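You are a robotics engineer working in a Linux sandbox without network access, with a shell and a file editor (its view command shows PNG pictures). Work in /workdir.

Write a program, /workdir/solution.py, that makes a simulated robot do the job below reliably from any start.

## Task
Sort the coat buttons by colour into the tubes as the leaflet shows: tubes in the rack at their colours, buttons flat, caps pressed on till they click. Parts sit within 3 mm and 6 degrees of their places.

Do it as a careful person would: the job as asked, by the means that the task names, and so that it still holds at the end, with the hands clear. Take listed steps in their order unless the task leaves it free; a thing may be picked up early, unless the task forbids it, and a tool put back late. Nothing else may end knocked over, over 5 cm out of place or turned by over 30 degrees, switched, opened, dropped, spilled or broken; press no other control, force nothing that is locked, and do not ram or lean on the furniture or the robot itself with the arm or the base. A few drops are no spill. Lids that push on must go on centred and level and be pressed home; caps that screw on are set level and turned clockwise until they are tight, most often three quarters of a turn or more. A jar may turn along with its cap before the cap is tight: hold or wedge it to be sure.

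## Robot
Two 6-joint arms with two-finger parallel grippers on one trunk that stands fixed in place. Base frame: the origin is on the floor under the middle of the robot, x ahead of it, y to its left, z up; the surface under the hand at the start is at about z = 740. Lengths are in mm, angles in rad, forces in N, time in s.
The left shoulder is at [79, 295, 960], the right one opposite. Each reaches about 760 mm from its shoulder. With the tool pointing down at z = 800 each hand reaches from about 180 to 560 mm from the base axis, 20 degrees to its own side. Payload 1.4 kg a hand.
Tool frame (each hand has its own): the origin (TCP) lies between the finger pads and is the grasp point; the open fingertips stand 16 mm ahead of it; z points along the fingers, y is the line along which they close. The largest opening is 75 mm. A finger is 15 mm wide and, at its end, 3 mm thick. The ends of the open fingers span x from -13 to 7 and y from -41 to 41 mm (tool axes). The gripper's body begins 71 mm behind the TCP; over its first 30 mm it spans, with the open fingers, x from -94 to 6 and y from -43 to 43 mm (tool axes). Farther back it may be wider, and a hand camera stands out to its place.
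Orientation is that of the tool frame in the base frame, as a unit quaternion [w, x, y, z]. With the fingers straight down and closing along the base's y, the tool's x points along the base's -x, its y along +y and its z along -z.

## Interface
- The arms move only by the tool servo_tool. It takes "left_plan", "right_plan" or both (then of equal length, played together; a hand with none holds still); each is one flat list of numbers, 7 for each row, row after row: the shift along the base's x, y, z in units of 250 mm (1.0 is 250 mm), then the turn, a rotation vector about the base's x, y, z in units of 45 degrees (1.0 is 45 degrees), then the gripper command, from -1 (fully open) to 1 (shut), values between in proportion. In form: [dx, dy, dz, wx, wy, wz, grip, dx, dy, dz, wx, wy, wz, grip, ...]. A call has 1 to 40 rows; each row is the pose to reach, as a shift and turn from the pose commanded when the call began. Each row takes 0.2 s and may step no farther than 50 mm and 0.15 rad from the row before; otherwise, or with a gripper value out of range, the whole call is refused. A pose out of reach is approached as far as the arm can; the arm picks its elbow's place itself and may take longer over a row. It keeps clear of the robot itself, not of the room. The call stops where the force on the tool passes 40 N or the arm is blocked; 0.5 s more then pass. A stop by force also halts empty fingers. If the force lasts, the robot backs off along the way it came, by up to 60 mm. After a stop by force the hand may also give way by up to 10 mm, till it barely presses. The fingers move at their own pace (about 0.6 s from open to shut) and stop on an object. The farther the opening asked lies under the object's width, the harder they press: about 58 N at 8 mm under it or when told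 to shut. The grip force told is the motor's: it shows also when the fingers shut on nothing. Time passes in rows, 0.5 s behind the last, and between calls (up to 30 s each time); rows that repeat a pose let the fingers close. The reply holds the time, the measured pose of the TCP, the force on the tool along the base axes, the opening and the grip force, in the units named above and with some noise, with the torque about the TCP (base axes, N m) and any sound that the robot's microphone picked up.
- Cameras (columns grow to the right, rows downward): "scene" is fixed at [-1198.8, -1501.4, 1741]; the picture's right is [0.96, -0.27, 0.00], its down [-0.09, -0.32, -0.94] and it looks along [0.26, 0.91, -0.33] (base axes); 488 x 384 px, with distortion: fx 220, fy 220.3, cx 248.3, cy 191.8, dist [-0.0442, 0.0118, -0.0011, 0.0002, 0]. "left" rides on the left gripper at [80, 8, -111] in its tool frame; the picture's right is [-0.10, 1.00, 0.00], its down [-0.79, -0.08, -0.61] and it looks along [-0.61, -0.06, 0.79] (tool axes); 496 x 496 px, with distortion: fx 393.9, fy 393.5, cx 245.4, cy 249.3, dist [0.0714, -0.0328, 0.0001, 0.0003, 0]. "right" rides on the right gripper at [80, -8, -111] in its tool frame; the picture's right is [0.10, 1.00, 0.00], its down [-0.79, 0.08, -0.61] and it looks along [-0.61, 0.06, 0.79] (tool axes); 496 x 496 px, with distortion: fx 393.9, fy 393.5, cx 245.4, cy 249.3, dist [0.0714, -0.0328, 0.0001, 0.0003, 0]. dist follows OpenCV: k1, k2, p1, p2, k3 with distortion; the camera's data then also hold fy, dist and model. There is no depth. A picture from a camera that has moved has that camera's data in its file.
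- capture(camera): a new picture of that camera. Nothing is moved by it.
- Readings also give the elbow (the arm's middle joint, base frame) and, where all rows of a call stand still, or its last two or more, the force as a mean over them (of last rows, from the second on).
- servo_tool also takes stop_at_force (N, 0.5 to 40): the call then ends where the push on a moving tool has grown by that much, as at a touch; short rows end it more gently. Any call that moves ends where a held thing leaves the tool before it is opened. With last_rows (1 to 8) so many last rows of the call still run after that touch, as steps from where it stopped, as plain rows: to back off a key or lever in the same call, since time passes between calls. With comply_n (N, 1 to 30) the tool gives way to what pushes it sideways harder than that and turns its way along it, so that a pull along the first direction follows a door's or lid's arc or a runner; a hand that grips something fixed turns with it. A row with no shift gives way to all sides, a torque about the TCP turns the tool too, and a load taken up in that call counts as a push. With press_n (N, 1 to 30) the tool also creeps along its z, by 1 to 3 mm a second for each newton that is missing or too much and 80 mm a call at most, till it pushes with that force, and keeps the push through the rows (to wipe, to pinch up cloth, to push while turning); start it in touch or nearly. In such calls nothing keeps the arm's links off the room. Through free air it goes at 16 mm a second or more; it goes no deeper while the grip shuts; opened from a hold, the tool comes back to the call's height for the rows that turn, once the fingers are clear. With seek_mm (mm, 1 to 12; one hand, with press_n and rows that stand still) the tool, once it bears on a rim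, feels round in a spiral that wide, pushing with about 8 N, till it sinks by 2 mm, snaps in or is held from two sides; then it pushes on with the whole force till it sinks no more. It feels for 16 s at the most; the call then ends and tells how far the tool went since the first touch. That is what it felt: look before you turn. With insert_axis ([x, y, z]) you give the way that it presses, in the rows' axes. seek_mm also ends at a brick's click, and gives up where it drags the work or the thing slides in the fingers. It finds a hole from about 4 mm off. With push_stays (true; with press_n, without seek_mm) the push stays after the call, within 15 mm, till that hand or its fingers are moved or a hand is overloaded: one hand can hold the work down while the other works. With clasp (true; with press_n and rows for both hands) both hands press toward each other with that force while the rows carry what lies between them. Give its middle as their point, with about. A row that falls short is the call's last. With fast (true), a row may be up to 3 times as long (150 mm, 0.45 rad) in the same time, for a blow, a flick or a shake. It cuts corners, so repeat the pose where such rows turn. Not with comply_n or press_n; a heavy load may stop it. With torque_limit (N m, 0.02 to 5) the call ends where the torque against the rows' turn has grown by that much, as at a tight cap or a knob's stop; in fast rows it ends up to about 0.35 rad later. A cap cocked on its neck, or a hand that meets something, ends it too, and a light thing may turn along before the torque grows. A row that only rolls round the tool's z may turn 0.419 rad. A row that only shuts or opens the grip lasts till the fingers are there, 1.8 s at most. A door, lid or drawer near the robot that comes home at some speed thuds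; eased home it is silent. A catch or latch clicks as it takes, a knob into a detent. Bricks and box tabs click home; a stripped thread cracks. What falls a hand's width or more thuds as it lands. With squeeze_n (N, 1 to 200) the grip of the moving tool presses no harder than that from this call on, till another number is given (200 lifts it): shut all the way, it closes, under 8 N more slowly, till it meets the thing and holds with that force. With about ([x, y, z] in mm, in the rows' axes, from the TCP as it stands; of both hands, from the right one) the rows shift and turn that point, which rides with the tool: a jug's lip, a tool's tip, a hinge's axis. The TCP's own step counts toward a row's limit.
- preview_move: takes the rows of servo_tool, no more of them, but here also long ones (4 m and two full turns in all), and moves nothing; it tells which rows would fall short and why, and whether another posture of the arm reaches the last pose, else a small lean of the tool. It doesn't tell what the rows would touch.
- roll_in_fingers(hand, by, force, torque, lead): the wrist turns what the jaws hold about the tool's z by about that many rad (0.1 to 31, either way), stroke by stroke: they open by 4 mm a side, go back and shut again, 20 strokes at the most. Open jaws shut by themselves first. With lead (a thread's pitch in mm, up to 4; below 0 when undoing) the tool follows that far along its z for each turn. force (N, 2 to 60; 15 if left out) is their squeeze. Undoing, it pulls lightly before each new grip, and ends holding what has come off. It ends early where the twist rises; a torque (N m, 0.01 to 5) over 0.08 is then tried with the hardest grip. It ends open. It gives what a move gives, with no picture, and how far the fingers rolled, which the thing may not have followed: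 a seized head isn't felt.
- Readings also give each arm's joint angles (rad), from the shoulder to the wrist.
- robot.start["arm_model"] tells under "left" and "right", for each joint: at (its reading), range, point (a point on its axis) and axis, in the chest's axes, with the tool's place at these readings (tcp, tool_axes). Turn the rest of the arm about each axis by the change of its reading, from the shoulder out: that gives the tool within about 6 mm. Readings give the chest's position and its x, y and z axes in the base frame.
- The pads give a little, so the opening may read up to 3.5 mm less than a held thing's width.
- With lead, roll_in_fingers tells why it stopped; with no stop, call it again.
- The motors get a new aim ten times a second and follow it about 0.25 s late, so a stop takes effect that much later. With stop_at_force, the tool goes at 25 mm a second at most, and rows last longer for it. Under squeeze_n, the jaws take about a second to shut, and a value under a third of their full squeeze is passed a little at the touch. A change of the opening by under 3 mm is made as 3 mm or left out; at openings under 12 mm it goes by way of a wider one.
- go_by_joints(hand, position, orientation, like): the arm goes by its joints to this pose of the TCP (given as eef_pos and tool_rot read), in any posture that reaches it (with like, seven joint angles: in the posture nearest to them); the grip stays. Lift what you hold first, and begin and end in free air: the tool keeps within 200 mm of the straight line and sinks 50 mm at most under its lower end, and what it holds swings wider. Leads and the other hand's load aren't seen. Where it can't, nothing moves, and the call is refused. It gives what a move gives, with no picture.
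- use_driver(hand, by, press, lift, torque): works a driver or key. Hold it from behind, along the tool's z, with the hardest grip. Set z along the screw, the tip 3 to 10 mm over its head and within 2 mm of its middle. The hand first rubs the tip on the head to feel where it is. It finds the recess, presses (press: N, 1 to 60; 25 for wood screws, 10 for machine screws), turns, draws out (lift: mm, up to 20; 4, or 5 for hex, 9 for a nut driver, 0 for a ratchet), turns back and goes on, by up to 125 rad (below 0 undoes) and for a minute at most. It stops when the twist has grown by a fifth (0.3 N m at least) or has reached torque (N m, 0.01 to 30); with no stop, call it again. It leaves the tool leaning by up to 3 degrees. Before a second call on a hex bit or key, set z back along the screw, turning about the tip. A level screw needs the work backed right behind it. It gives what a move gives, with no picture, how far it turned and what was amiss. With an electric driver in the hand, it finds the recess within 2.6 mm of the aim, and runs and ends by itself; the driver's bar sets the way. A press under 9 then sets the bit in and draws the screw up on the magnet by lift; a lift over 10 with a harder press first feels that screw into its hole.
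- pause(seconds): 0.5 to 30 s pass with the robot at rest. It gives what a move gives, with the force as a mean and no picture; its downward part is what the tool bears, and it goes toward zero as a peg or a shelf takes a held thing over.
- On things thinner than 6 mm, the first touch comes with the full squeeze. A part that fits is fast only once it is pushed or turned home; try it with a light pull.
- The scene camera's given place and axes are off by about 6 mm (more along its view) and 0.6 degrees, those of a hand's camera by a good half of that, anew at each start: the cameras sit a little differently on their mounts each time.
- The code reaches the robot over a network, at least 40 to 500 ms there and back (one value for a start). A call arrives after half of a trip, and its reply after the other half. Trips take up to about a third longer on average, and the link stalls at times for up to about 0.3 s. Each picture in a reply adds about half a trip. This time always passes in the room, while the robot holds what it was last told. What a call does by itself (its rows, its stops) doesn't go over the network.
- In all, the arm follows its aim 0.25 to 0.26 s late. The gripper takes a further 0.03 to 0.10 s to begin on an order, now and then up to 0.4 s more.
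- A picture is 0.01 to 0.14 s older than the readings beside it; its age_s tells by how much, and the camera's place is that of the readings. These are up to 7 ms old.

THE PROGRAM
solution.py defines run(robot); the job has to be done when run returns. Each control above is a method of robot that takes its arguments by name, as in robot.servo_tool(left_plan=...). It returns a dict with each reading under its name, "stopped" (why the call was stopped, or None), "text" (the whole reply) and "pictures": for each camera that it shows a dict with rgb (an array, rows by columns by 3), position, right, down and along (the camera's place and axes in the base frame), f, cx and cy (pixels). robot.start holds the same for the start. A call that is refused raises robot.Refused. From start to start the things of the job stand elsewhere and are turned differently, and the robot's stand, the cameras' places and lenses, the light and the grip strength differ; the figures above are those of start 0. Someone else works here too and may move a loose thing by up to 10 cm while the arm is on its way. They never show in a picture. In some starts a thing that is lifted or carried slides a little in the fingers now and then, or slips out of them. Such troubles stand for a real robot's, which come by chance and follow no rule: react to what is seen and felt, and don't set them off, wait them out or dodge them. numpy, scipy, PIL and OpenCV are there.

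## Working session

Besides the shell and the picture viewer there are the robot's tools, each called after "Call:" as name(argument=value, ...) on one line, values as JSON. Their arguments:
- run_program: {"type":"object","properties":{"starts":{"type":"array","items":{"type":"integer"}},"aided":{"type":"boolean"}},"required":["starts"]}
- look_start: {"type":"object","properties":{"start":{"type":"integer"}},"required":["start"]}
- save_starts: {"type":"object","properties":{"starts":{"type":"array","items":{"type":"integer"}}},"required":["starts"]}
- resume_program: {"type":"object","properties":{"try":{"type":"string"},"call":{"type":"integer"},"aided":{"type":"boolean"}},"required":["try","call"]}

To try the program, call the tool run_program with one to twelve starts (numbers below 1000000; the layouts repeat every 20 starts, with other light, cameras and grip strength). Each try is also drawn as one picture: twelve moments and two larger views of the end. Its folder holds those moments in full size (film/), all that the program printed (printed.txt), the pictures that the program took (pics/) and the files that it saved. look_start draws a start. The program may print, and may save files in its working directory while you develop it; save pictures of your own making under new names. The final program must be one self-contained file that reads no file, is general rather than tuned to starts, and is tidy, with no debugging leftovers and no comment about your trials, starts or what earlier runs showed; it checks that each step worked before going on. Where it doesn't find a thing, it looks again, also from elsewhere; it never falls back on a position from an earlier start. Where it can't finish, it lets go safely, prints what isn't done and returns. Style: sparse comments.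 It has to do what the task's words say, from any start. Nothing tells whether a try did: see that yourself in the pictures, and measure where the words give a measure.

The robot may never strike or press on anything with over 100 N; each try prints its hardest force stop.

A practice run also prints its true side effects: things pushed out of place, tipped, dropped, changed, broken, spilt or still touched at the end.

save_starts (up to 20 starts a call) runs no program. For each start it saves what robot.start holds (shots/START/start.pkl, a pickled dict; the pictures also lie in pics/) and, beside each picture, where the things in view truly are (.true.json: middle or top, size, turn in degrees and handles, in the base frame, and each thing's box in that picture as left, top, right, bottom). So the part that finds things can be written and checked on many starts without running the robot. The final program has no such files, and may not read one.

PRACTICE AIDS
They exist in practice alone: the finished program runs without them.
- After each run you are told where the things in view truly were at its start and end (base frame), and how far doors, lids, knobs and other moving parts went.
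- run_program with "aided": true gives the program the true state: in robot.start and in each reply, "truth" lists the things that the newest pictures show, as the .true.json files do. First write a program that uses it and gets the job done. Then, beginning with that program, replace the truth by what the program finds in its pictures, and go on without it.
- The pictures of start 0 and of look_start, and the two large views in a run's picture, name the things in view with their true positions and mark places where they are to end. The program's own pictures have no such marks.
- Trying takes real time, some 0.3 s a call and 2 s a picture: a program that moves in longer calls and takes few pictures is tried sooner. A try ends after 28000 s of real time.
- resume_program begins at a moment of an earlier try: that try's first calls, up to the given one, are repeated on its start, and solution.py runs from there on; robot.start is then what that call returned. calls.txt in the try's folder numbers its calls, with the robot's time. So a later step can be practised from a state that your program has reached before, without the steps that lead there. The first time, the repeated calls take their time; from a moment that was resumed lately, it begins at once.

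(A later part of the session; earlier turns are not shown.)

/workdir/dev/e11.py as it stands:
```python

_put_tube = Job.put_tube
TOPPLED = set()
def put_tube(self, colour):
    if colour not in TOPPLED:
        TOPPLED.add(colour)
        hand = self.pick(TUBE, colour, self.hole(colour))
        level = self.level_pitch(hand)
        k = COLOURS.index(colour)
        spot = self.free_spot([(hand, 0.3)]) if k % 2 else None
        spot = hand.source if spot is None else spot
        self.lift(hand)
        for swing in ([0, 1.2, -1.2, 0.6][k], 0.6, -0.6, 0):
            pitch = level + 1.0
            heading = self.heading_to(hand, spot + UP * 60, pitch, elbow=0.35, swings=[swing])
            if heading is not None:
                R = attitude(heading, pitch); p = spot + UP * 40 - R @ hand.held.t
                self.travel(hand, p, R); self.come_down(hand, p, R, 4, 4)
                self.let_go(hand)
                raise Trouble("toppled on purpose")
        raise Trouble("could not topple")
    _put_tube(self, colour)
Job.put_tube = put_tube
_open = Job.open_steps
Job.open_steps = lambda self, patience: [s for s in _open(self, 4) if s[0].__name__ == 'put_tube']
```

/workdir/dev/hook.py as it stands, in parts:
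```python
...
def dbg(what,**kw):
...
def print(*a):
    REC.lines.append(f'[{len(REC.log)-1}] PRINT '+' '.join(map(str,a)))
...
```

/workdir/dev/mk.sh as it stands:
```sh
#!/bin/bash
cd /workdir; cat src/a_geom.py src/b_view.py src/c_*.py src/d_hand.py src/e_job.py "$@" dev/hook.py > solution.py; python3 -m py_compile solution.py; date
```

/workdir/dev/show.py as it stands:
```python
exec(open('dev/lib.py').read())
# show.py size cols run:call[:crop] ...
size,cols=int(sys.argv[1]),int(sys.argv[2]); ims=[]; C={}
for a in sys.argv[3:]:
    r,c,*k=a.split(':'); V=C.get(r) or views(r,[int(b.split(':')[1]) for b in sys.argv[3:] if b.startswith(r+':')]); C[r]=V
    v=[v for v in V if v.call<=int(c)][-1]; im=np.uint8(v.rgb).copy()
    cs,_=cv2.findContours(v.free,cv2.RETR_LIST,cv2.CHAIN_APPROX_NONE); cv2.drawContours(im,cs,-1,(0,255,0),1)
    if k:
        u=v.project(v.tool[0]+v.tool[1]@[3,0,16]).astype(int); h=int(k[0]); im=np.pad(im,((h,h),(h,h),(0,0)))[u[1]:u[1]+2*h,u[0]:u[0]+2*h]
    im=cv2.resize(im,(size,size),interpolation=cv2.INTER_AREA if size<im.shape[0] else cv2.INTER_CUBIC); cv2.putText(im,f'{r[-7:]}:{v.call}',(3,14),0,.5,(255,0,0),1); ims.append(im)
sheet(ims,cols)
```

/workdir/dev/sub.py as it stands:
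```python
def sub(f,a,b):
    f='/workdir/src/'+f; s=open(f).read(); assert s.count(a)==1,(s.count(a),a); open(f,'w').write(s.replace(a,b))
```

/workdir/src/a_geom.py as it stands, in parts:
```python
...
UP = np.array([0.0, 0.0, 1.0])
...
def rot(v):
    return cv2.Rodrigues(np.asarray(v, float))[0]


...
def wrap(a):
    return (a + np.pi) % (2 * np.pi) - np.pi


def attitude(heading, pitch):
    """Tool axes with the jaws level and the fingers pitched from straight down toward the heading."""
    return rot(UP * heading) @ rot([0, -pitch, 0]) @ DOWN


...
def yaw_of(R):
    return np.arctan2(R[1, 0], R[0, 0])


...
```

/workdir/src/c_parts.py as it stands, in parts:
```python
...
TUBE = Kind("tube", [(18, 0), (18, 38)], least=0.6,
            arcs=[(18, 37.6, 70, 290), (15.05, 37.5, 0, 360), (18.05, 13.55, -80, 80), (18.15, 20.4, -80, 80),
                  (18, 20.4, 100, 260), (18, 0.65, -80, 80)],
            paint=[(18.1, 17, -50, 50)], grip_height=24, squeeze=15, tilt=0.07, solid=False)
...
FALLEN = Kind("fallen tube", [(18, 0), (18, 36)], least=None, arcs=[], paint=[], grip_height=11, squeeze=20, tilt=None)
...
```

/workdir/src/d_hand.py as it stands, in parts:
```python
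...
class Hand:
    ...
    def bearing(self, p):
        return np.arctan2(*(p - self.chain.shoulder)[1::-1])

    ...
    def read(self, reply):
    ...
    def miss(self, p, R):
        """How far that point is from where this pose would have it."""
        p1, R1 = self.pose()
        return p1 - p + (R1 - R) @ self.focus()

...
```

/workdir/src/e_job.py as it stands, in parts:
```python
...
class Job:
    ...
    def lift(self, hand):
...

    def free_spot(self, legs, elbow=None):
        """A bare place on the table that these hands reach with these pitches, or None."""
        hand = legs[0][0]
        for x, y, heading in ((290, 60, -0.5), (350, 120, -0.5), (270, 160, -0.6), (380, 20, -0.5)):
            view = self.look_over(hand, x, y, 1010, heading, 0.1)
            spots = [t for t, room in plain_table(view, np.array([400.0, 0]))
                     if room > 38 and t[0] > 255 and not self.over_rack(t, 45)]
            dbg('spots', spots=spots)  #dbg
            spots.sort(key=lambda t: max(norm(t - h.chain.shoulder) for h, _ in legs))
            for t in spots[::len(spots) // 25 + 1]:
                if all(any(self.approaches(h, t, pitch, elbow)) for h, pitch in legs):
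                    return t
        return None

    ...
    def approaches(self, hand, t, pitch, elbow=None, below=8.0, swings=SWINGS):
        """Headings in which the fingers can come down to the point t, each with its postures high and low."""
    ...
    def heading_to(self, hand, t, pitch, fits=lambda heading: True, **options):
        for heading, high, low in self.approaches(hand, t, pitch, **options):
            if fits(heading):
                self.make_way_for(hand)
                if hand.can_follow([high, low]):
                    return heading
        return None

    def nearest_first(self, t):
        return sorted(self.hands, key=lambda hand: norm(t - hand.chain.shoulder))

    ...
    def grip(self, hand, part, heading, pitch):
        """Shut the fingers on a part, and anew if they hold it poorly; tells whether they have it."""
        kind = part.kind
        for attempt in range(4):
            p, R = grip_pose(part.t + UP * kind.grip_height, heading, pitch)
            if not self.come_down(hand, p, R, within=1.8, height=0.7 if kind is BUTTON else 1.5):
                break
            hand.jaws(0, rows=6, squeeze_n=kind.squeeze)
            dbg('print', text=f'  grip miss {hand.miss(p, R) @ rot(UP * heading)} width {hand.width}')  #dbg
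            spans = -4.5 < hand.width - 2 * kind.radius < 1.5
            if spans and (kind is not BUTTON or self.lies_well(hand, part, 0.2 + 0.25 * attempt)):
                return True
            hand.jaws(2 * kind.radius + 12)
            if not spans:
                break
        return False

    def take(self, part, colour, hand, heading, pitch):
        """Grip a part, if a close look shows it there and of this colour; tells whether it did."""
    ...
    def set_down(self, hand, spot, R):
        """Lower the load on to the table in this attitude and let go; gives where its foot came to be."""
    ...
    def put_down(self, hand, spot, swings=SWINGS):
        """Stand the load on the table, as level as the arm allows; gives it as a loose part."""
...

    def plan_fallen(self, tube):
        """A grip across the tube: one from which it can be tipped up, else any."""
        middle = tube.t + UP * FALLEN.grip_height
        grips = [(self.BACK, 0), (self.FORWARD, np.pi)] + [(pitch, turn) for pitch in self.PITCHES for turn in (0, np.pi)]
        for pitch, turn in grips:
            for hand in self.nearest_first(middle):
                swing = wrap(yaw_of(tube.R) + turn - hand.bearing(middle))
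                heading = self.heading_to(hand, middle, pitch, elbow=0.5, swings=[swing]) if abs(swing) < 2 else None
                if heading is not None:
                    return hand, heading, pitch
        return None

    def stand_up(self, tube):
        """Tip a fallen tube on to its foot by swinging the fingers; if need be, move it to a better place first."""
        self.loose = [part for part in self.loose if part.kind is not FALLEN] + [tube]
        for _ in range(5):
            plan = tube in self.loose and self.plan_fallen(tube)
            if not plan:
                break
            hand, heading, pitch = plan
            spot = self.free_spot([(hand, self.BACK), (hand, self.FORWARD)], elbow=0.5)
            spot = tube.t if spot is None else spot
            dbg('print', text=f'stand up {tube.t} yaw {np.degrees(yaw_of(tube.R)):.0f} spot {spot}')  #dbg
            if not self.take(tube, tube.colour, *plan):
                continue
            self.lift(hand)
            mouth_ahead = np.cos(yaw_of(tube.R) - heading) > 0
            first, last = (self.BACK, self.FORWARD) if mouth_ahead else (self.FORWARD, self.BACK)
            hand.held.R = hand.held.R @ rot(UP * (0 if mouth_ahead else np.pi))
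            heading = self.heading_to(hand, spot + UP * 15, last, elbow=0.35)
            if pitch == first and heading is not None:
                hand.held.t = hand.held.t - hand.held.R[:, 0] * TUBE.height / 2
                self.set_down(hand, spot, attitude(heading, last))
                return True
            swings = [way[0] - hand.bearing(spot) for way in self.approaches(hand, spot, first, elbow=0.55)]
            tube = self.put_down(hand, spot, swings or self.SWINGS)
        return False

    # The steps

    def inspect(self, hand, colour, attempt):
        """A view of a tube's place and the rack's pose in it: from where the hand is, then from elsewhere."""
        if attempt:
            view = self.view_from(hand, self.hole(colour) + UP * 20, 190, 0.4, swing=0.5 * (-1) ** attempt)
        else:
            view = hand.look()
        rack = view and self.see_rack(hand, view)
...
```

```bash
cd /workdir; for s in 23 28 25; do echo == $s; grep -E "stand up|fallen share|fallen.*share 0\.[6-9]|see .*fallen|PRINT|grip miss|pick .*fallen|preview" runs/031_start$s/dbg.txt | cut -c1-120 | head -70; done
```

```text
== 23
[83]   grip miss [-1.3 -0.4 -2.9] width 35.4
[89] PRINT Trouble: toppled on purpose
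[145]   fallen? [ 424.9 -390.9  742.4] share 0.82 seen 1.00
[154] stand up [ 424.9 -390.9  742.4] yaw -154 spot [ 424.9 -390.9  742.4]
[154] pick blue fallen tube right pitch 42 swing 0.7
[157]   fallen share 0.80 yaw -154
[157]   see blue fallen tube blue [-2.6  2.2 -1.6] z 740.8
[160]   fallen share 0.82 yaw -155
[160]   see blue fallen tube blue [0.8 0.9 0.3] z 741.1
[165]   grip miss [-0.2 -0.3 -0.3] width 35.1
[185] PRINT Trouble: the blue tube had fallen over
[206]   grip miss [ 1.2  0.2 -1.2] width 35.4
[261]   grip miss [-1.8  0.4  0.2] width 35.4
[269] PRINT Trouble: toppled on purpose
[339]   fallen? [ 504.8 -109.5  742.7] share 0.80 seen 1.00
[348] stand up [ 504.8 -109.5  742.7] yaw -83 spot [ 504.8 -109.5  742.7]
[348] pick yellow fallen tube right pitch -16 swing -1.9
[352]   fallen share 0.70 yaw -84
[352]   see yellow fallen tube yellow [ 1.5  6.1 -3.3] z 739.4
[355]   fallen share 0.72 yaw -83
[355]   see yellow fallen tube yellow [-0.3  0.3  0.1] z 739.4
[361]   grip miss [-0.8  1.3 -1.6] width 35.6
[387] PRINT Trouble: the yellow tube had fallen over
[423]   grip miss [-2.2  1.6 -2.0] width 35.1
[458]   grip miss [-1.9  1.2 -2.5] width 35.6
[464] PRINT Trouble: toppled on purpose
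[518]   fallen? [ 407.9 -402.7  745.6] share 0.75 seen 0.64
[520]   fallen? [ 412.3 -404.6  745.3] share 0.73 seen 1.00
[529] stand up [ 412.3 -404.6  745.3] yaw 119 spot [ 412.3 -404.6  745.3]
[529] pick pink fallen tube right pitch 42 swing -0.8
[532]   fallen share 0.72 yaw 119
[532]   see pink fallen tube pink [-0.8  1.2 -0.7] z 744.6
[535]   fallen share 0.77 yaw 119
[535]   see pink fallen tube pink [-0.1  2.2  0.1] z 744.7
[543] PRINT Trouble: the fingers did not get hold of the pink fallen tube
[597]   fallen? [ 409.2 -403.7  746.1] share 0.75 seen 0.61
[599]   fallen? [ 412.9 -405.2  745.0] share 0.70 seen 1.00
[608] stand up [ 412.9 -405.2  745.0] yaw 119 spot [ 412.9 -405.2  745.0]
[608] pick pink fallen tube right pitch 42 swing -0.8
[612]   fallen share 0.74 yaw 119
[612]   see pink fallen tube pink [-1.2  1.5  0.2] z 745.2
[615]   fallen share 0.78 yaw 119
[615]   see pink fallen tube pink [ 0.2  1.9 -0.1] z 745.0
[624] PRINT Trouble: the fingers did not get hold of the pink fallen tube
[679]   fallen? [ 409.7 -403.7  744.6] share 0.71 seen 0.61
[681]   fallen? [ 413.0 -404.6  745.2] share 0.72 seen 1.00
[690] stand up [ 413.0 -404.6  745.2] yaw 119 spot [ 413.0 -404.6  745.2]
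[690] pick pink fallen tube right pitch 42 swing -0.8
[693]   fallen share 0.75 yaw 119
[693]   see pink fallen tube pink [-1.4  1.0 -0.3] z 744.9
[696]   fallen share 0.77 yaw 119
[696]   see pink fallen tube pink [ 0.7  1.8 -0.2] z 744.6
[704] PRINT Trouble: the fingers did not get hold of the pink fallen tube
[718]   grip miss [ 0.4  1.6 -0.3] width 32.2
[722] PRINT Trouble: could not topple
[759]   grip miss [-1.1 -0.5 -0.9] width 31.7
[787] PRINT Not done: the pink tube is not in the rack; the blue tube has 0 of its 3 buttons; the yellow tube has 0 of i
== 28
[70]   grip miss [-0.1 -0.4  0.3] width 35.1
[71] PRINT Trouble: could not topple
[102]   grip miss [-0.2 -0.0 -0.4] width 35.1
[139]   grip miss [ 1.6  1.1 -0.8] width 34.8
[147] PRINT Trouble: toppled on purpose
[207]   fallen? [ 345.0 -127.1  745.1] share 0.67 seen 1.00
[216] stand up [ 345.0 -127.1  745.1] yaw -84 spot [ 345.0 -127.1  745.1]
[216] pick yellow fallen tube right pitch 42 swing 1.1
[219]   fallen share 0.38 yaw 102
[219]   see yellow fallen tube GONE
[222]   fallen? [ 347.2 -126.5  743.6] share 0.73 seen 1.00
[232] stand up [ 347.2 -126.5  743.6] yaw -83 spot [ 347.2 -126.5  743.6]
[232] pick yellow fallen tube right pitch -16 swing -2.0
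[235]   fallen share 0.69 yaw -82
[235]   see yellow fallen tube yellow [ 2.4  6.2 -3.0] z 740.6
[238]   fallen share 0.68 yaw -82
[238]   see yellow fallen tube yellow [-0.6  0.4 -0.7] z 739.9
[242]   grip miss [-0.8  0.8 -0.7] width 35.1
[270] PRINT Trouble: the yellow tube had fallen over
[304]   grip miss [-0.4 -0.8 -2.1] width 35.1
[343]   grip miss [1.7 0.9 0.8] width 35.1
[344] PRINT Trouble: could not topple
[375]   grip miss [-2.5 -0.1 -2.7] width 35.4
[417]   grip miss [-0.7 -0.8 -0.6] width 32.1
[425] PRINT Trouble: toppled on purpose
[499]   fallen? [ 312.8 -133.3  742.8] share 0.65 seen 1.00
[509] stand up [ 312.8 -133.3  742.8] yaw -110 spot [ 312.8 -133.3  742.8]
[509] pick cream fallen tube right pitch 42 swing 0.6
[512]   fallen share 0.46 yaw 72
[512]   see cream fallen tube GONE
[538]   fallen? [ 310.8 -121.9  746.5] share 0.70 seen 1.00
[548] stand up [ 310.8 -121.9  746.5] yaw -110 spot [ 310.8 -121.9  746.5]
[548] pick cream fallen tube right pitch 42 swing 0.6
[551]   fallen share 0.30 yaw -99
[551]   see cream fallen tube GONE
[553] PRINT Trouble: the right arm was stopped: out of reach
[654]   fallen? [ 311.6 -123.2  744.1] share 0.70 seen 1.00
[664] stand up [ 311.6 -123.2  744.1] yaw -110 spot [ 311.6 -123.2  744.1]
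[664] pick cream fallen tube right pitch 42 swing 0.6
[667]   fallen share 0.30 yaw -103
[667]   see cream fallen tube GONE
[669] PRINT Trouble: the right arm was stopped: out of reach
[744]   fallen? [ 312.3 -133.6  744.5] share 0.65 seen 1.00
[753] stand up [ 312.3 -133.6  744.5] yaw -110 spot [ 312.3 -133.6  744.5]
[753] pick cream fallen tube right pitch 42 swing 0.6
[756]   fallen share 0.29 yaw -135
[756]   see cream fallen tube GONE
[782]   fallen? [ 310.7 -124.2  744.2] share 0.70 seen 1.00
[792] stand up [ 310.7 -124.2  744.2] yaw -111 spot [ 310.7 -124.2  744.2]
[792] pick cream fallen tube right pitch 42 swing 0.6
[796]   fallen share 0.31 yaw -104
[796]   see cream fallen tube GONE
[798] PRINT Trouble: the right arm was stopped: out of reach
[800] PRINT Trouble: the right arm was stopped: out of reach
[800] PRINT Not done: the cream tube is not in the rack; the blue tube has 0 of its 3 buttons; the yellow tube has 0 of 
== 25
[83]   grip miss [ 0.3 -0.4  0.6] width 35.3
[84] PRINT Trouble: could not topple
[118]   grip miss [ 0.7 -0.3 -0.3] width 35.3
[154]   grip miss [-0.0  0.6 -0.1] width 35.3
[158] PRINT Trouble: could not topple
[193]   grip miss [ 0.2 -0.8 -0.9] width 35.0
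[247]   grip miss [-0.2 -0.6 -1.8] width 35.3
[249] PRINT Trouble: could not topple
[279]   grip miss [-0.9 -0.7  0.1] width 35.3
[312]   grip miss [-2.0  0.4 -0.7] width 32.2
[321] PRINT Trouble: toppled on purpose
[377]   fallen? [ 386.6 -150.8  743.9] share 0.75 seen 1.00
[386] stand up [ 386.6 -150.8  743.9] yaw -102 spot [ 386.6 -150.8  743.9]
[386] pick cream fallen tube right pitch 42 swing 0.9
[389]   fallen share 0.66 yaw -102
[389]   see cream fallen tube cream [ 3.4  1.6 -3.5] z 740.4
[392]   fallen share 0.71 yaw -101
[392]   see cream fallen tube cream [-0.0  1.1 -0.7] z 739.7
[396]   grip miss [-0.8 -0.7 -0.3] width 31.1
[398] PRINT Trouble: the fingers did not get hold of the cream fallen tube
[454]   fallen? [ 388.3 -150.8  743.7] share 0.77 seen 1.00
[463] stand up [ 388.3 -150.8  743.7] yaw -103 spot [ 388.3 -150.8  743.7]
[463] pick cream fallen tube right pitch 42 swing 0.9
[466]   fallen share 0.66 yaw -102
[466]   see cream fallen tube cream [ 3.1  1.3 -3.5] z 740.2
[469]   fallen share 0.70 yaw -102
[469]   see cream fallen tube cream [-0.3 -0.0 -0.3] z 739.8
[473]   grip miss [ 0.1  0.9 -2.5] width 31.4
[475] PRINT Trouble: the fingers did not get hold of the cream fallen tube
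[532]   fallen? [ 388.3 -150.5  743.2] share 0.74 seen 1.00
[542] stand up [ 388.3 -150.5  743.2] yaw -103 spot [ 388.3 -150.5  743.2]
[542] pick cream fallen tube right pitch 42 swing 0.9
[545]   fallen share 0.69 yaw -102
[545]   see cream fallen tube cream [ 3.2  2.1 -3.6] z 739.7
[548]   fallen share 0.70 yaw -102
[548]   see cream fallen tube cream [ 0.0 -0.3 -0.1] z 739.5
[552]   grip miss [ 0.1  0.3 -0.7] width 31.4
[554] PRINT Trouble: the fingers did not get hold of the cream fallen tube
[558] PRINT Not done: the cream tube is not in the rack; the blue tube has 0 of its 3 buttons; the yellow tube has 0 of 
```

```bash
cd /workdir && cat > dev/widths.py <<'EOF'
import glob,re,collections,numpy as np,sys
W=collections.defaultdict(list)
for f in sorted(glob.glob('/workdir/runs/0[2-9]*_start*/dbg.txt')):
    cur=None
    for l in open(f):
        m=re.search(r'pick (\w+) (.*?) (left|right) pitch (-?\d+)',l)
        if m: cur=(m[2],m[1]); 
        m=re.search(r'see \w+ .*? (blue|yellow|pink|cream) \[',l)
        if m and cur: cur=(cur[0],m[1])
        m=re.search(r'grip miss.*width ([\d.]+)',l)
        if m and cur: W[cur].append((float(m[1]),f.split('/')[-2]))
for k in sorted(W):
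    w=np.array([a for a,_ in W[k]]); print(k,len(w),np.percentile(w,[0,5,25,50,75,100]).round(1))
print([(a,b) for a,b in W['tube','cream']])
EOF
python3 dev/widths.py; grep -h -i -A3 "cream-banded\|blue-banded" shots/0/pics/*right*.true.json | head -40; python3 - <<'EOF'
import json,glob
for f in glob.glob('/workdir/shots/0/pics/*.true.json')[:3]:
    d=json.load(open(f))
    for t in (d if isinstance(d,list) else d.get('things',[])):
        if 'tube' in t['name']: print({k:v for k,v in t.items() if k!='box'})
EOF
```

```text
('button', 'blue') 118 [ 0.  26.2 26.5 26.6 26.7 27. ]
('button', 'cream') 85 [ 0.  26.2 26.5 26.6 26.7 27. ]
('button', 'pink') 118 [ 0.  26.3 26.5 26.6 26.7 27. ]
('button', 'yellow') 107 [ 0.  26.3 26.5 26.6 26.7 27. ]
('cap', 'blue') 25 [41.5 41.5 41.9 42.  42.2 42.4]
('cap', 'cream') 23 [41.7 41.7 41.8 41.9 42.2 42.3]
('cap', 'pink') 21 [41.5 41.5 41.8 42.  42.1 42.3]
('cap', 'yellow') 23 [41.7 41.7 41.8 42.1 42.2 42.3]
('fallen tube', 'blue') 13 [34.8 34.8 35.1 35.1 35.1 35.4]
('fallen tube', 'cream') 5 [30.9 30.9 31.1 31.2 31.4 31.4]
('fallen tube', 'yellow') 3 [34.8 34.8 35.  35.1 35.4 35.6]
('tube', 'blue') 58 [34.7 35.  35.  35.2 35.3 35.6]
('tube', 'cream') 45 [31.6 31.7 31.9 32.1 32.2 32.5]
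('tube', 'pink') 48 [35.  35.  35.1 35.3 35.4 35.6]
('tube', 'yellow') 57 [34.8 35.  35.1 35.3 35.3 35.4]
[(32.2, '021_start10'), (32.5, '023_start10'), (31.6, '023_start14'), (32.2, '023_start3'), (32.0, '023_start6'), (32.1, '024_start11'), (31.8, '024_start15'), (32.4, '024_start8'), (31.8, '024_start9'), (31.6, '025_start20'), (31.9, '025_start21'), (32.4, '025_start22'), (32.4, '025_start22'), (31.7, '025_start24'), (32.2, '025_start25'), (32.5, '025_start32'), (32.2, '025_start33'), (32.2, '026_start23'), (32.2, '026_start25'), (31.7, '026_start26'), (32.1, '026_start27'), (32.4, '026_start28'), (31.9, '026_start29'), (32.0, '027_start23'), (32.1, '027_start27'), (32.3, '027_start29'), (32.0, '027_start30'), (32.2, '027_start31'), (31.9, '027_start34'), (32.3, '027_start35'), (31.9, '028_start29'), (32.0, '028_start30'), (31.9, '028_start34'), (32.1, '028_start36'), (32.3, '028_start37'), (32.3, '028_start37'), (32.0, '028_start38'), (32.2, '029_start23'), (32.0, '029_start23'), (32.4, '029_start28'), (31.9, '030_start25'), (32.2, '031_start23'), (31.7, '031_start23'), (32.2, '031_start25'), (32.1, '031_start28')]
{"time_s": 0.0, "things": [{"name": "tube rack", "centre": [520.0, 23.0, 752.0], "size": [280.0, 80.0, 24.0], "yaw": -86.0, "tilt": 0, "foot_top_z": [740.0, 764.0], "box": [186, 271, 419, 336]}, {"name": "coat button", "centre": [419.0, 356.0, 747.0], "size": [28.0, 28.0, 6.0], "yaw": -37.0, "tilt": 0, "foot_top_z": [744.0, 750.0]}, {"name": "coat button", "centre": [505.0, 300.0, 747.0], "size": [28.0, 28.0, 6.0], "yaw": -88.0, "tilt": 0, "foot_top_z": [744.0, 750.0]}, {"name": "coat button", "centre": [359.0, 248.0, 747.0], "size": [28.0, 28.0, 6.0], "yaw": -89.0, "tilt": 0, "foot_top_z": [744.0, 750.0]}, {"name": "yellow-banded tube", "centre": [374.0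, -247.0, 763.0], "size": [36.0, 36.0, 38.0], "yaw": -91.0, "tilt": 0, "foot_top_z": [744.0, 782.0], "box": [30, 154, 84, 206]}, {"name": "coat button", "centre": [389.0, 301.0, 747.0], "size": [28.0, 28.0, 6.0], "yaw": -50.0, "tilt": 0, "foot_top_z": [744.0, 750.0]}, {"name": "coat button", "centre": [477.0, 243.0, 747.0], "size": [28.0, 28.0, 6.0], "yaw": -10.0, "tilt": 0, "foot_top_z": [744.0, 750.0], "box": [463, 286, 488, 304]}, {"name": "coat button", "centre": [365.0, 359.0, 747.0], "size": [28.0, 28.0, 6.0], "yaw": -36.0, "tilt": 0, "foot_top_z": [744.0, 750.0]}, {"name": "coat button", "centre": [446.0, 302.0, 747.0], "size": [28.0, 28.0, 6.0], "yaw": -46.0, "tilt": 0, "foot_top_z": [744.0, 750.0]}, {"name": "coat button", "centre": [530.0, 243.0, 747.0], "size": [28.0, 28.0, 6.0], "yaw": -47.0, "tilt": 0, "foot_top_z": [744.0, 750.0], "box": [447, 316, 468, 332]}, {"name": "cream-banded tube", "centre": [446.0, -249.0, 763.0], "size": [36.0, 36.0, 38.0], "yaw": -91.0, "tilt": 0, "foot_top_z": [744.0, 782.0], "box": [41, 218, 89, 265]}, {"name": "coat button", "centre": [481.0, 357.0, 747.0], "size": [28.0, 28.0, 6.0], "yaw": -70.0, "tilt": 0, "foot_top_z": [744.0, 750.0]}, {"name": "coat button", "centre": [418.0, 243.0, 747.0], "size": [28.0, 28.0, 6.0], "yaw": -91.0, "tilt": 0, "foot_top_z": [744.0, 750.0], "box": [487, 249, 497, 268]}, {"name": "tube cap", "centre": [444.0, -320.0, 751.0], "size": [43.0, 43.0, 15.0], "yaw": -91.0, "tilt": 0, "foot_top_z": [744.0, 759.0], "box": [-6, 205, 23, 245]}, {"name": "tube cap", "centre": [588.0, -323.0, 751.0], "size": [43.0, 43.0, 15.0], "yaw": -91.0, "tilt": 0, "foot_top_z": [744.0, 759.0], "box": [2, 305, 15, 315]}, {"name": "tube cap", "centre": [372.0, -318.0, 751.0], "size": [43.0, 43.0, 15.0], "yaw": -91.0, "tilt":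 0, "foot_top_z": [744.0, 759.0], "box": [-7, 143, 12, 186]}]}
{'name': 'tube rack', 'centre': [520.0, 23.0, 752.0], 'size': [280.0, 80.0, 24.0], 'yaw': -86.0, 'tilt': 0, 'foot_top_z': [740.0, 764.0]}
{'name': 'yellow-banded tube', 'centre': [374.0, -247.0, 763.0], 'size': [36.0, 36.0, 38.0], 'yaw': -91.0, 'tilt': 0, 'foot_top_z': [744.0, 782.0]}
{'name': 'cream-banded tube', 'centre': [446.0, -249.0, 763.0], 'size': [36.0, 36.0, 38.0], 'yaw': -91.0, 'tilt': 0, 'foot_top_z': [744.0, 782.0]}
{'name': 'tube cap', 'centre': [444.0, -320.0, 751.0], 'size': [43.0, 43.0, 15.0], 'yaw': -91.0, 'tilt': 0, 'foot_top_z': [744.0, 759.0]}
{'name': 'tube cap', 'centre': [588.0, -323.0, 751.0], 'size': [43.0, 43.0, 15.0], 'yaw': -91.0, 'tilt': 0, 'foot_top_z': [744.0, 759.0]}
{'name': 'tube cap', 'centre': [372.0, -318.0, 751.0], 'size': [43.0, 43.0, 15.0], 'yaw': -91.0, 'tilt': 0, 'foot_top_z': [744.0, 759.0]}
{'name': 'tube rack', 'centre': [520.0, 23.0, 752.0], 'size': [280.0, 80.0, 24.0], 'yaw': -86.0, 'tilt': 0, 'foot_top_z': [740.0, 764.0]}
{'name': 'yellow-banded tube', 'centre': [374.0, -247.0, 763.0], 'size': [36.0, 36.0, 38.0], 'yaw': -91.0, 'tilt': 0, 'foot_top_z': [744.0, 782.0]}
{'name': 'cream-banded tube', 'centre': [446.0, -249.0, 763.0], 'size': [36.0, 36.0, 38.0], 'yaw': -91.0, 'tilt': 0, 'foot_top_z': [744.0, 782.0]}
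{'name': 'tube cap', 'centre': [444.0, -320.0, 751.0], 'size': [43.0, 43.0, 15.0], 'yaw': -91.0, 'tilt': 0, 'foot_top_z': [744.0, 759.0]}
{'name': 'tube cap', 'centre': [588.0, -323.0, 751.0], 'size': [43.0, 43.0, 15.0], 'yaw': -91.0, 'tilt': 0, 'foot_top_z': [744.0, 759.0]}
{'name': 'tube cap', 'centre': [372.0, -318.0, 751.0], 'size': [43.0, 43.0, 15.0], 'yaw': -91.0, 'tilt': 0, 'foot_top_z': [744.0, 759.0]}
{'name': 'tube rack', 'centre': [520.0, 23.0, 752.0], 'size': [280.0, 80.0, 24.0], 'yaw': -86.0, 'tilt': 0, 'foot_top_z': [740.0, 764.0]}
{'name': 'yellow-banded tube', 'centre': [374.0, -247.0, 763.0], 'size': [36.0, 36.0, 38.0], 'yaw': -91.0, 'tilt': 0, 'foot_top_z': [744.0, 782.0]}
{'name': 'cream-banded tube', 'centre': [446.0, -249.0, 763.0], 'size': [36.0, 36.0, 38.0], 'yaw': -91.0, 'tilt': 0, 'foot_top_z': [744.0, 782.0]}
{'name': 'tube cap', 'centre': [444.0, -320.0, 751.0], 'size': [43.0, 43.0, 15.0], 'yaw': -91.0, 'tilt': 0, 'foot_top_z': [744.0, 759.0]}
{'name': 'tube cap', 'centre': [588.0, -323.0, 751.0], 'size': [43.0, 43.0, 15.0], 'yaw': -91.0, 'tilt': 0, 'foot_top_z': [744.0, 759.0]}
{'name': 'tube cap', 'centre': [372.0, -318.0, 751.0], 'size': [43.0, 43.0, 15.0], 'yaw': -91.0, 'tilt': 0, 'foot_top_z': [744.0, 759.0]}
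```

```bash
cd /workdir && sed -n '/^\[548\]/,/^\[55[4-9]\]/p' runs/031_start28/dbg.txt | cut -c1-260 | head -12; sed -n '/^\[532\]/,/^\[543\]/p' runs/031_start23/dbg.txt | cut -c1-200| head; python3 - <<'EOF'
import pickle,numpy as np
for s in (23,28,25):
    log,notes=pickle.load(open(f'/workdir/runs/031_start{s}/log.pkl','rb'))
    for n in [n for n in notes if n['tag']=='spots'][:8]:
        S=np.array(n['spots']).reshape(-1,3)
        print(s,n['call'],len(S),S.min(0,initial=999)[:2],S.max(0,initial=-999)[:2])
EOF
python3 dev/show.py 400 3 031_start28:551 031_start28:219 031_start23:535 2>&1 | tail -2
```

```text
[548] stand up [ 310.8 -121.9  746.5] yaw -110 spot [ 310.8 -121.9  746.5]
[548] pick cream fallen tube right pitch 42 swing 0.6
[551]   fallen share 0.30 yaw -99
[551]   see cream fallen tube GONE
[553] OUT ["row 8 (row 8: the arm would meet the robot's body; short by 15.0 mm and 0.087 rad)"]
[553] PRINT Trouble: the right arm was stopped: out of reach
[578] loose blc6 426 -255, pic5 355 -268, crc7 496 -241, yec8 567 -228, crc0 352 -189
[604] loose blc6 426 -255, pic5 355 -268, crc7 496 -241, yec8 567 -228, crc0 352 -189
[607]   fallen? [ 541.6 -233.4  744.8] share 0.39 seen 0.99
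[607]   fallen? [ 301.8 -135.1  744.7] share 0.28 seen 1.00
[609]   fallen? [ 553.5 -227.1  746.8] share 0.36 seen 1.00
[609]   fallen? [ 298.3 -138.5  743.7] share 0.28 seen 0.86
[532]   fallen share 0.72 yaw 119
[532]   see pink fallen tube pink [-0.8  1.2 -0.7] z 744.6
[535]   fallen share 0.77 yaw 119
[535]   see pink fallen tube pink [-0.1  2.2  0.1] z 744.7
[542]     down n 8 low 3.1 end [3.2 3.1 6.8] maxN 6.8
[543] PRINT Trouble: the fingers did not get hold of the pink fallen tube
23 148 5 [410. -30.] [430. -10.]
23 150 26 [410. -50.] [500. -20.]
23 152 21 [420. -40.] [500. -10.]
23 154 27 [410. -50.] [510. -10.]
23 264 1 [500. -60.] [500. -60.]
23 342 4 [410. -30.] [430. -20.]
23 344 25 [410. -40.] [500. -20.]
23 346 22 [410. -40.] [500. -20.]
28 73 32 [260. -90.] [380. 130.]
28 142 33 [260. -90.] [380. 130.]
28 210 26 [260.  90.] [490. 130.]
28 212 35 [340. 100.] [450. 130.]
28 214 30 [ 260. -110.] [360. 130.]
28 216 33 [310. 100.] [410. 130.]
28 226 26 [260.  90.] [490. 130.]
28 228 37 [340. 100.] [450. 130.]
25 86 93 [ 260. -120.] [370. 130.]
25 158 105 [ 260. -120.] [370. 130.]
25 160 103 [ 260. -120.] [370. 120.]
25 251 114 [ 260. -120.] [370. 130.]
25 315 122 [ 260. -110.] [370. 130.]
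25 380 140 [260. -90.] [360. 130.]
25 382 59 [290. -70.] [360. 100.]
25 384 203 [ 260. -130.] [360. 130.]
```

View /workdir/dev/m0.png

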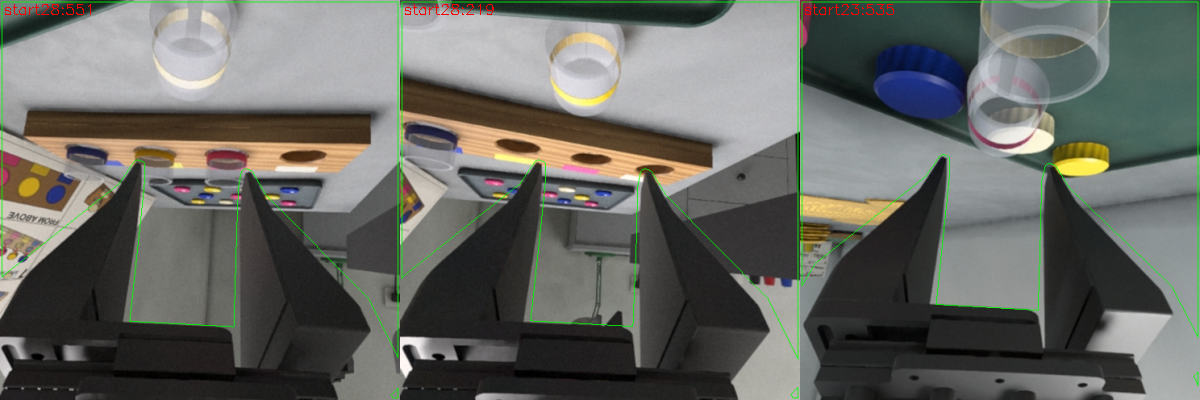

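```bash
cd /workdir && python3 - <<'EOF'
import sys; sys.path.insert(0,'/workdir/dev')
from sub import sub
sub('e_job.py','spans = -4.5 < hand.width','spans = -6.5 < hand.width')
sub('e_job.py','''    def free_spot(self, legs, elbow=None):''','''    def free_spot(self, legs, height=0, elbow=None):''')
sub('e_job.py','''self.approaches(h, t, pitch, elbow)) for h, pitch in legs''','''self.approaches(h, t + UP * height, pitch, elbow)) for h, pitch in legs''')
s=open('/workdir/src/e_job.py').read()
a=s.index('    def plan_fallen(self, tube):'); b=s.index('    # The steps')
s=s[:a]+'''    def plan_fallen(self, tube):
        """A grip across the tube: with the fingers leaning back and its mouth ahead if it can be, else any."""
        middle = tube.t + UP * FALLEN.grip_height
        for pitch, turn in [(self.BACK, 0)] + [(pitch, turn) for pitch in self.PITCHES for turn in (0, np.pi)]:
            for hand in self.nearest_first(middle):
                swing = wrap(yaw_of(tube.R) + turn - hand.bearing(middle))
                heading = self.heading_to(hand, middle, pitch, elbow=0.5, swings=[swing]) if abs(swing) < 2 else None
                if heading is not None:
                    return hand, heading, pitch
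        return None

    def stand_up(self, tube):
        """Tip a fallen tube on to its foot by swinging the fingers forward; if need be, move and turn it first."""
        self.loose = [part for part in self.loose if part.kind is not FALLEN] + [tube]
        for _ in range(5):
            plan = tube in self.loose and self.plan_fallen(tube)
            if not plan:
                break
            hand, heading, pitch = plan
            spot = self.free_spot([(hand, self.BACK), (hand, self.FORWARD)], height=15, elbow=0.5)
            spot = tube.t if spot is None else spot
            dbg('print', text=f'stand up {tube.t} yaw {np.degrees(yaw_of(tube.R)):.0f} spot {spot}')  #dbg
            if not self.take(tube, tube.colour, *plan):
                continue
            self.lift(hand)
            turn = np.pi * (np.cos(yaw_of(tube.R) - heading) < 0)
            hand.held.R = hand.held.R @ rot(UP * turn)
            heading = self.heading_to(hand, spot + UP * 15, self.FORWARD, elbow=0.35)
            if not turn and pitch <= self.BACK and heading is not None:
                hand.held.t = hand.held.t - hand.held.R[:, 0] * TUBE.height / 2
                self.set_down(hand, spot, attitude(heading, self.FORWARD))
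                return True
            ways = self.approaches(hand, spot + UP * FALLEN.grip_height, self.BACK, elbow=0.55)
            swings = [wrap(way[0] + turn - hand.bearing(spot)) for way in ways]
            tube = self.put_down(hand, spot, [swing for swing in swings if abs(swing) < 1.9] + self.SWINGS[::-1])
        return False

'''+s[b:]
open('/workdir/src/e_job.py','w').write(s)
EOF
dev/mk.sh dev/e11.py
```

```text
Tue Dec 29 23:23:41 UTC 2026
```

Call:
run_program(starts=[23,28], aided=true)

```text
start 23: the program ran to its end; ended at 1028 s after 829 calls; force stops 0; side effects: none; picture: runs/032_start23/film.png
truly, at the start (base frame, mm): tube rack middle [326.0, -89.0, 752.0], turned 161.0 degrees; blue-banded tube middle [466.0, -366.0, 763.0], turned -100.0 degrees; coat button middle [358.0, 197.0, 747.0], turned -37.0 degrees; coat button middle [444.0, 141.0, 747.0], turned -88.0 degrees; coat button middle [298.0, 89.0, 747.0], turned -89.0 degrees; yellow-banded tube middle [324.0, -340.0, 763.0], turned -100.0 degrees; coat button middle [478.0, 197.0, 747.0], turned -46.0 degrees; coat button middle [329.0, 142.0, 747.0], turned -50.0 degrees; coat button middle [416.0, 83.0, 747.0], turned -10.0 degrees; pink-banded tube middle [537.0, -379.0, 763.0], turned -100.0 degrees; coat button middle [304.0, 200.0, 747.0], turned -36.0 degrees; coat button middle [385.0, 143.0, 747.0], turned -46.0 degrees; coat button middle [469.0, 84.0, 747.0], turned -48.0 degrees; cream-banded tube middle [395.0, -353.0, 763.0], turned -100.0 degrees; coat button middle [420.0, 197.0, 747.0], turned -70.0 degrees; coat button middle [357.0, 84.0, 747.0], turned -91.0 degrees
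truly, at the end (base frame, mm): tube rack middle [326.0, -89.0, 752.0], turned 161.0 degrees; blue-banded tube middle [417.0, -128.0, 771.0], turned 32.0 degrees; coat button middle [358.0, 197.0, 747.0], turned -37.0 degrees; coat button middle [444.0, 141.0, 747.0], turned -88.0 degrees; coat button middle [298.0, 89.0, 747.0], turned -89.0 degrees; yellow-banded tube middle [356.0, -106.0, 771.0], turned 63.0 degrees; coat button middle [478.0, 197.0, 747.0], turned -46.0 degrees; coat button middle [329.0, 142.0, 747.0], turned -50.0 degrees; coat button middle [416.0, 83.0, 747.0], turned -10.0 degrees; pink-banded tube middle [293.0, -85.0, 771.0], turned 43.0 degrees; coat button middle [385.0, 143.0, 747.0], turned -46.0 degrees; coat button middle [469.0, 84.0, 747.0], turned -48.0 degrees; cream-banded tube middle [231.0, -63.0, 771.0], turned -37.0 degrees; coat button middle [420.0, 197.0, 747.0], turned -70.0 degrees; coat button middle [357.0, 84.0, 747.0], turned -91.0 degrees; tube cap middle [382.0, -423.0, 751.0], turned -100.0 degrees

start 28: the program ran to its end; ended at 1525 s after 913 calls; force stops 0; side effects: none; picture: runs/032_start28/film.png
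truly, at the start (base frame, mm): tube rack middle [345.0, 8.0, 752.0], turned 170.0 degrees; blue-banded tube middle [466.0, -174.0, 763.0], turned -82.0 degrees; coat button middle [323.0, 337.0, 747.0], turned -37.0 degrees; coat button middle [410.0, 281.0, 747.0], turned -88.0 degrees; yellow-banded tube middle [324.0, -194.0, 763.0], turned -82.0 degrees; coat button middle [443.0, 338.0, 747.0], turned -45.0 degrees; coat button middle [294.0, 282.0, 747.0], turned -50.0 degrees; coat button middle [382.0, 224.0, 747.0], turned -9.0 degrees; coat button middle [351.0, 283.0, 747.0], turned -46.0 degrees; coat button middle [435.0, 225.0, 747.0], turned -47.0 degrees; cream-banded tube middle [395.0, -184.0, 763.0], turned -82.0 degrees; coat button middle [385.0, 338.0, 747.0], turned -70.0 degrees; coat button middle [323.0, 224.0, 747.0], turned -91.0 degrees; tube cap middle [405.0, -254.0, 751.0], turned -82.0 degrees; tube cap middle [548.0, -234.0, 751.0], turned -82.0 degrees; tube cap middle [334.0, -265.0, 751.0], turned -82.0 degrees
truly, at the end (base frame, mm): tube rack middle [345.0, 8.0, 752.0], turned 170.0 degrees; blue-banded tube middle [441.0, -16.0, 771.0], turned -63.0 degrees; yellow-banded tube middle [376.0, -4.0, 771.0], turned 33.0 degrees; coat button middle [382.0, 224.0, 747.0], turned -9.0 degrees; pink-banded tube middle [312.0, 8.0, 771.0], turned -49.0 degrees; coat button middle [435.0, 225.0, 747.0], turned -47.0 degrees; cream-banded tube middle [498.0, 122.0, 759.0], turned 123.0 degrees; tube cap middle [405.0, -255.0, 751.0], turned -82.0 degrees; tube cap middle [548.0, -234.0, 751.0], turned -81.0 degrees; tube cap middle [334.0, -265.0, 751.0], turned -82.0 degrees; tube cap middle [477.0, -244.0, 751.0], turned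 -82.0 degrees; coat button tray middle [352.0, 282.0, 746.0], turned -92.0 degrees; leaflet middle [627.0, 114.0, 873.0], turned -90.0 degrees; tube tray middle [436.0, -215.0, 746.0], turned -81.0 degrees
```

```bash
cd /workdir; for s in 23 28; do echo == $s; grep -E "stand up|GONE|PRINT|pick .*fallen|OUT" runs/032_start$s/dbg.txt | cut -c1-120 | head -40; done; tail -60 runs/032_start28/dbg.txt | grep -v "fallen?" | cut -c1-150 | tail -25
```

```text
== 23
[87] PRINT Trouble: toppled on purpose
[146] stand up [ 423.6 -391.4  743.1] yaw -154 spot [410.0 -10.0 740.0]
[146] pick blue fallen tube right pitch 0 swing 0.7
[154] PRINT Trouble: the fingers did not get hold of the blue fallen tube
[214] stand up [ 422.8 -391.5  744.2] yaw -154 spot [410.0 -10.0 740.0]
[214] pick blue fallen tube right pitch 0 swing 0.7
[252] stand up [410.5 -10.4 740.0] yaw 125 spot [470.0 -40.0 740.0]
[252] pick blue fallen tube right pitch 0 swing 1.5
[286] stand up [472.2 -37.2 740.0] yaw 136 spot [410.0 -10.0 740.0]
[286] pick blue fallen tube right pitch -16 swing 1.8
[319] PRINT Trouble: the blue tube had fallen over
[407] PRINT Trouble: toppled on purpose
[480] stand up [ 506.9 -112.4  743.1] yaw -83 spot [410.0 -10.0 740.0]
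[480] pick yellow fallen tube right pitch -16 swing -1.8
[514] PRINT Trouble: the yellow tube had fallen over
[602] PRINT Trouble: toppled on purpose
[660] stand up [ 470.2 -383.7  746.1] yaw 107 spot [410.0 -10.0 740.0]
[660] pick pink fallen tube right pitch 0 swing -1.1
[663]   see pink fallen tube GONE
[671] stand up [ 522.5 -414.1  748.8] yaw 92 spot [410.0 -20.0 740.0]
[671] pick pink fallen tube right pitch -16 swing 1.8
[702] PRINT Trouble: the pink tube had fallen over
[767] PRINT Trouble: could not topple
[829] PRINT Not done: the blue tube has 0 of its 3 buttons; the yellow tube has 0 of its 3 buttons; the pink tube has 0 
== 28
[74] PRINT Trouble: could not topple
[147] PRINT Trouble: toppled on purpose
[230] stand up [ 356.3 -126.7  744.4] yaw -80 spot [350.0 110.0 740.0]
[230] pick yellow fallen tube right pitch -16 swing -1.9
[262] PRINT Trouble: the yellow tube had fallen over
[336] PRINT Trouble: could not topple
[421] PRINT Trouble: toppled on purpose
[525] stand up [ 314.3 -120.2  743.7] yaw -103 spot [370.0 -90.0 740.0]
[525] pick cream fallen tube right pitch 0 swing 0.7
[528]   see cream fallen tube GONE
[532] PRINT Trouble: no loose cream tube is to be seen within reach
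[610] stand up [ 314.0 -129.8  743.2] yaw -103 spot [350.0 110.0 740.0]
[610] pick cream fallen tube right pitch 0 swing 0.7
[642] stand up [349.9 110.5 740.0] yaw 131 spot [430.0 130.0 740.0]
[642] pick cream fallen tube left pitch 0 swing -0.3
[673] stand up [429.2 130.1 740.0] yaw 61 spot [360.0 110.0 740.0]
[673] pick cream fallen tube left pitch 0 swing -1.6
[707] stand up [359.3 109.7 740.0] yaw 54 spot [440.0 130.0 740.0]
[707] pick cream fallen tube left pitch 0 swing -1.6
[742] stand up [440.5 130.0 740.0] yaw 62 spot [360.0 110.0 740.0]
[742] pick cream fallen tube left pitch 0 swing -1.6
[783] stand up [367.2 110.1 743.8] yaw 53 spot [440.0 130.0 740.0]
[783] pick cream fallen tube left pitch -16 swing 1.5
[817] PRINT Trouble: the cream tube had fallen over
[858]   see cream tube GONE
[911] PRINT Trouble: no loose cream tube is to be seen within reach
[913] PRINT Not done: the cream tube is not in the rack; the blue tube has 0 of its 3 buttons; the yellow tube has 0 of 
[911] PRINT Trouble: no loose cream tube is to be seen within reach
[913] PRINT Not done: the cream tube is not in the rack; the blue tube has 0 of its 3 buttons; the yellow tube has 0 of its 3 buttons; the pink tube h
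```

```bash
cd /workdir && cp -r src dev/src_032 && dev/mk.sh
```

```text
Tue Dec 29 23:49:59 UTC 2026
```

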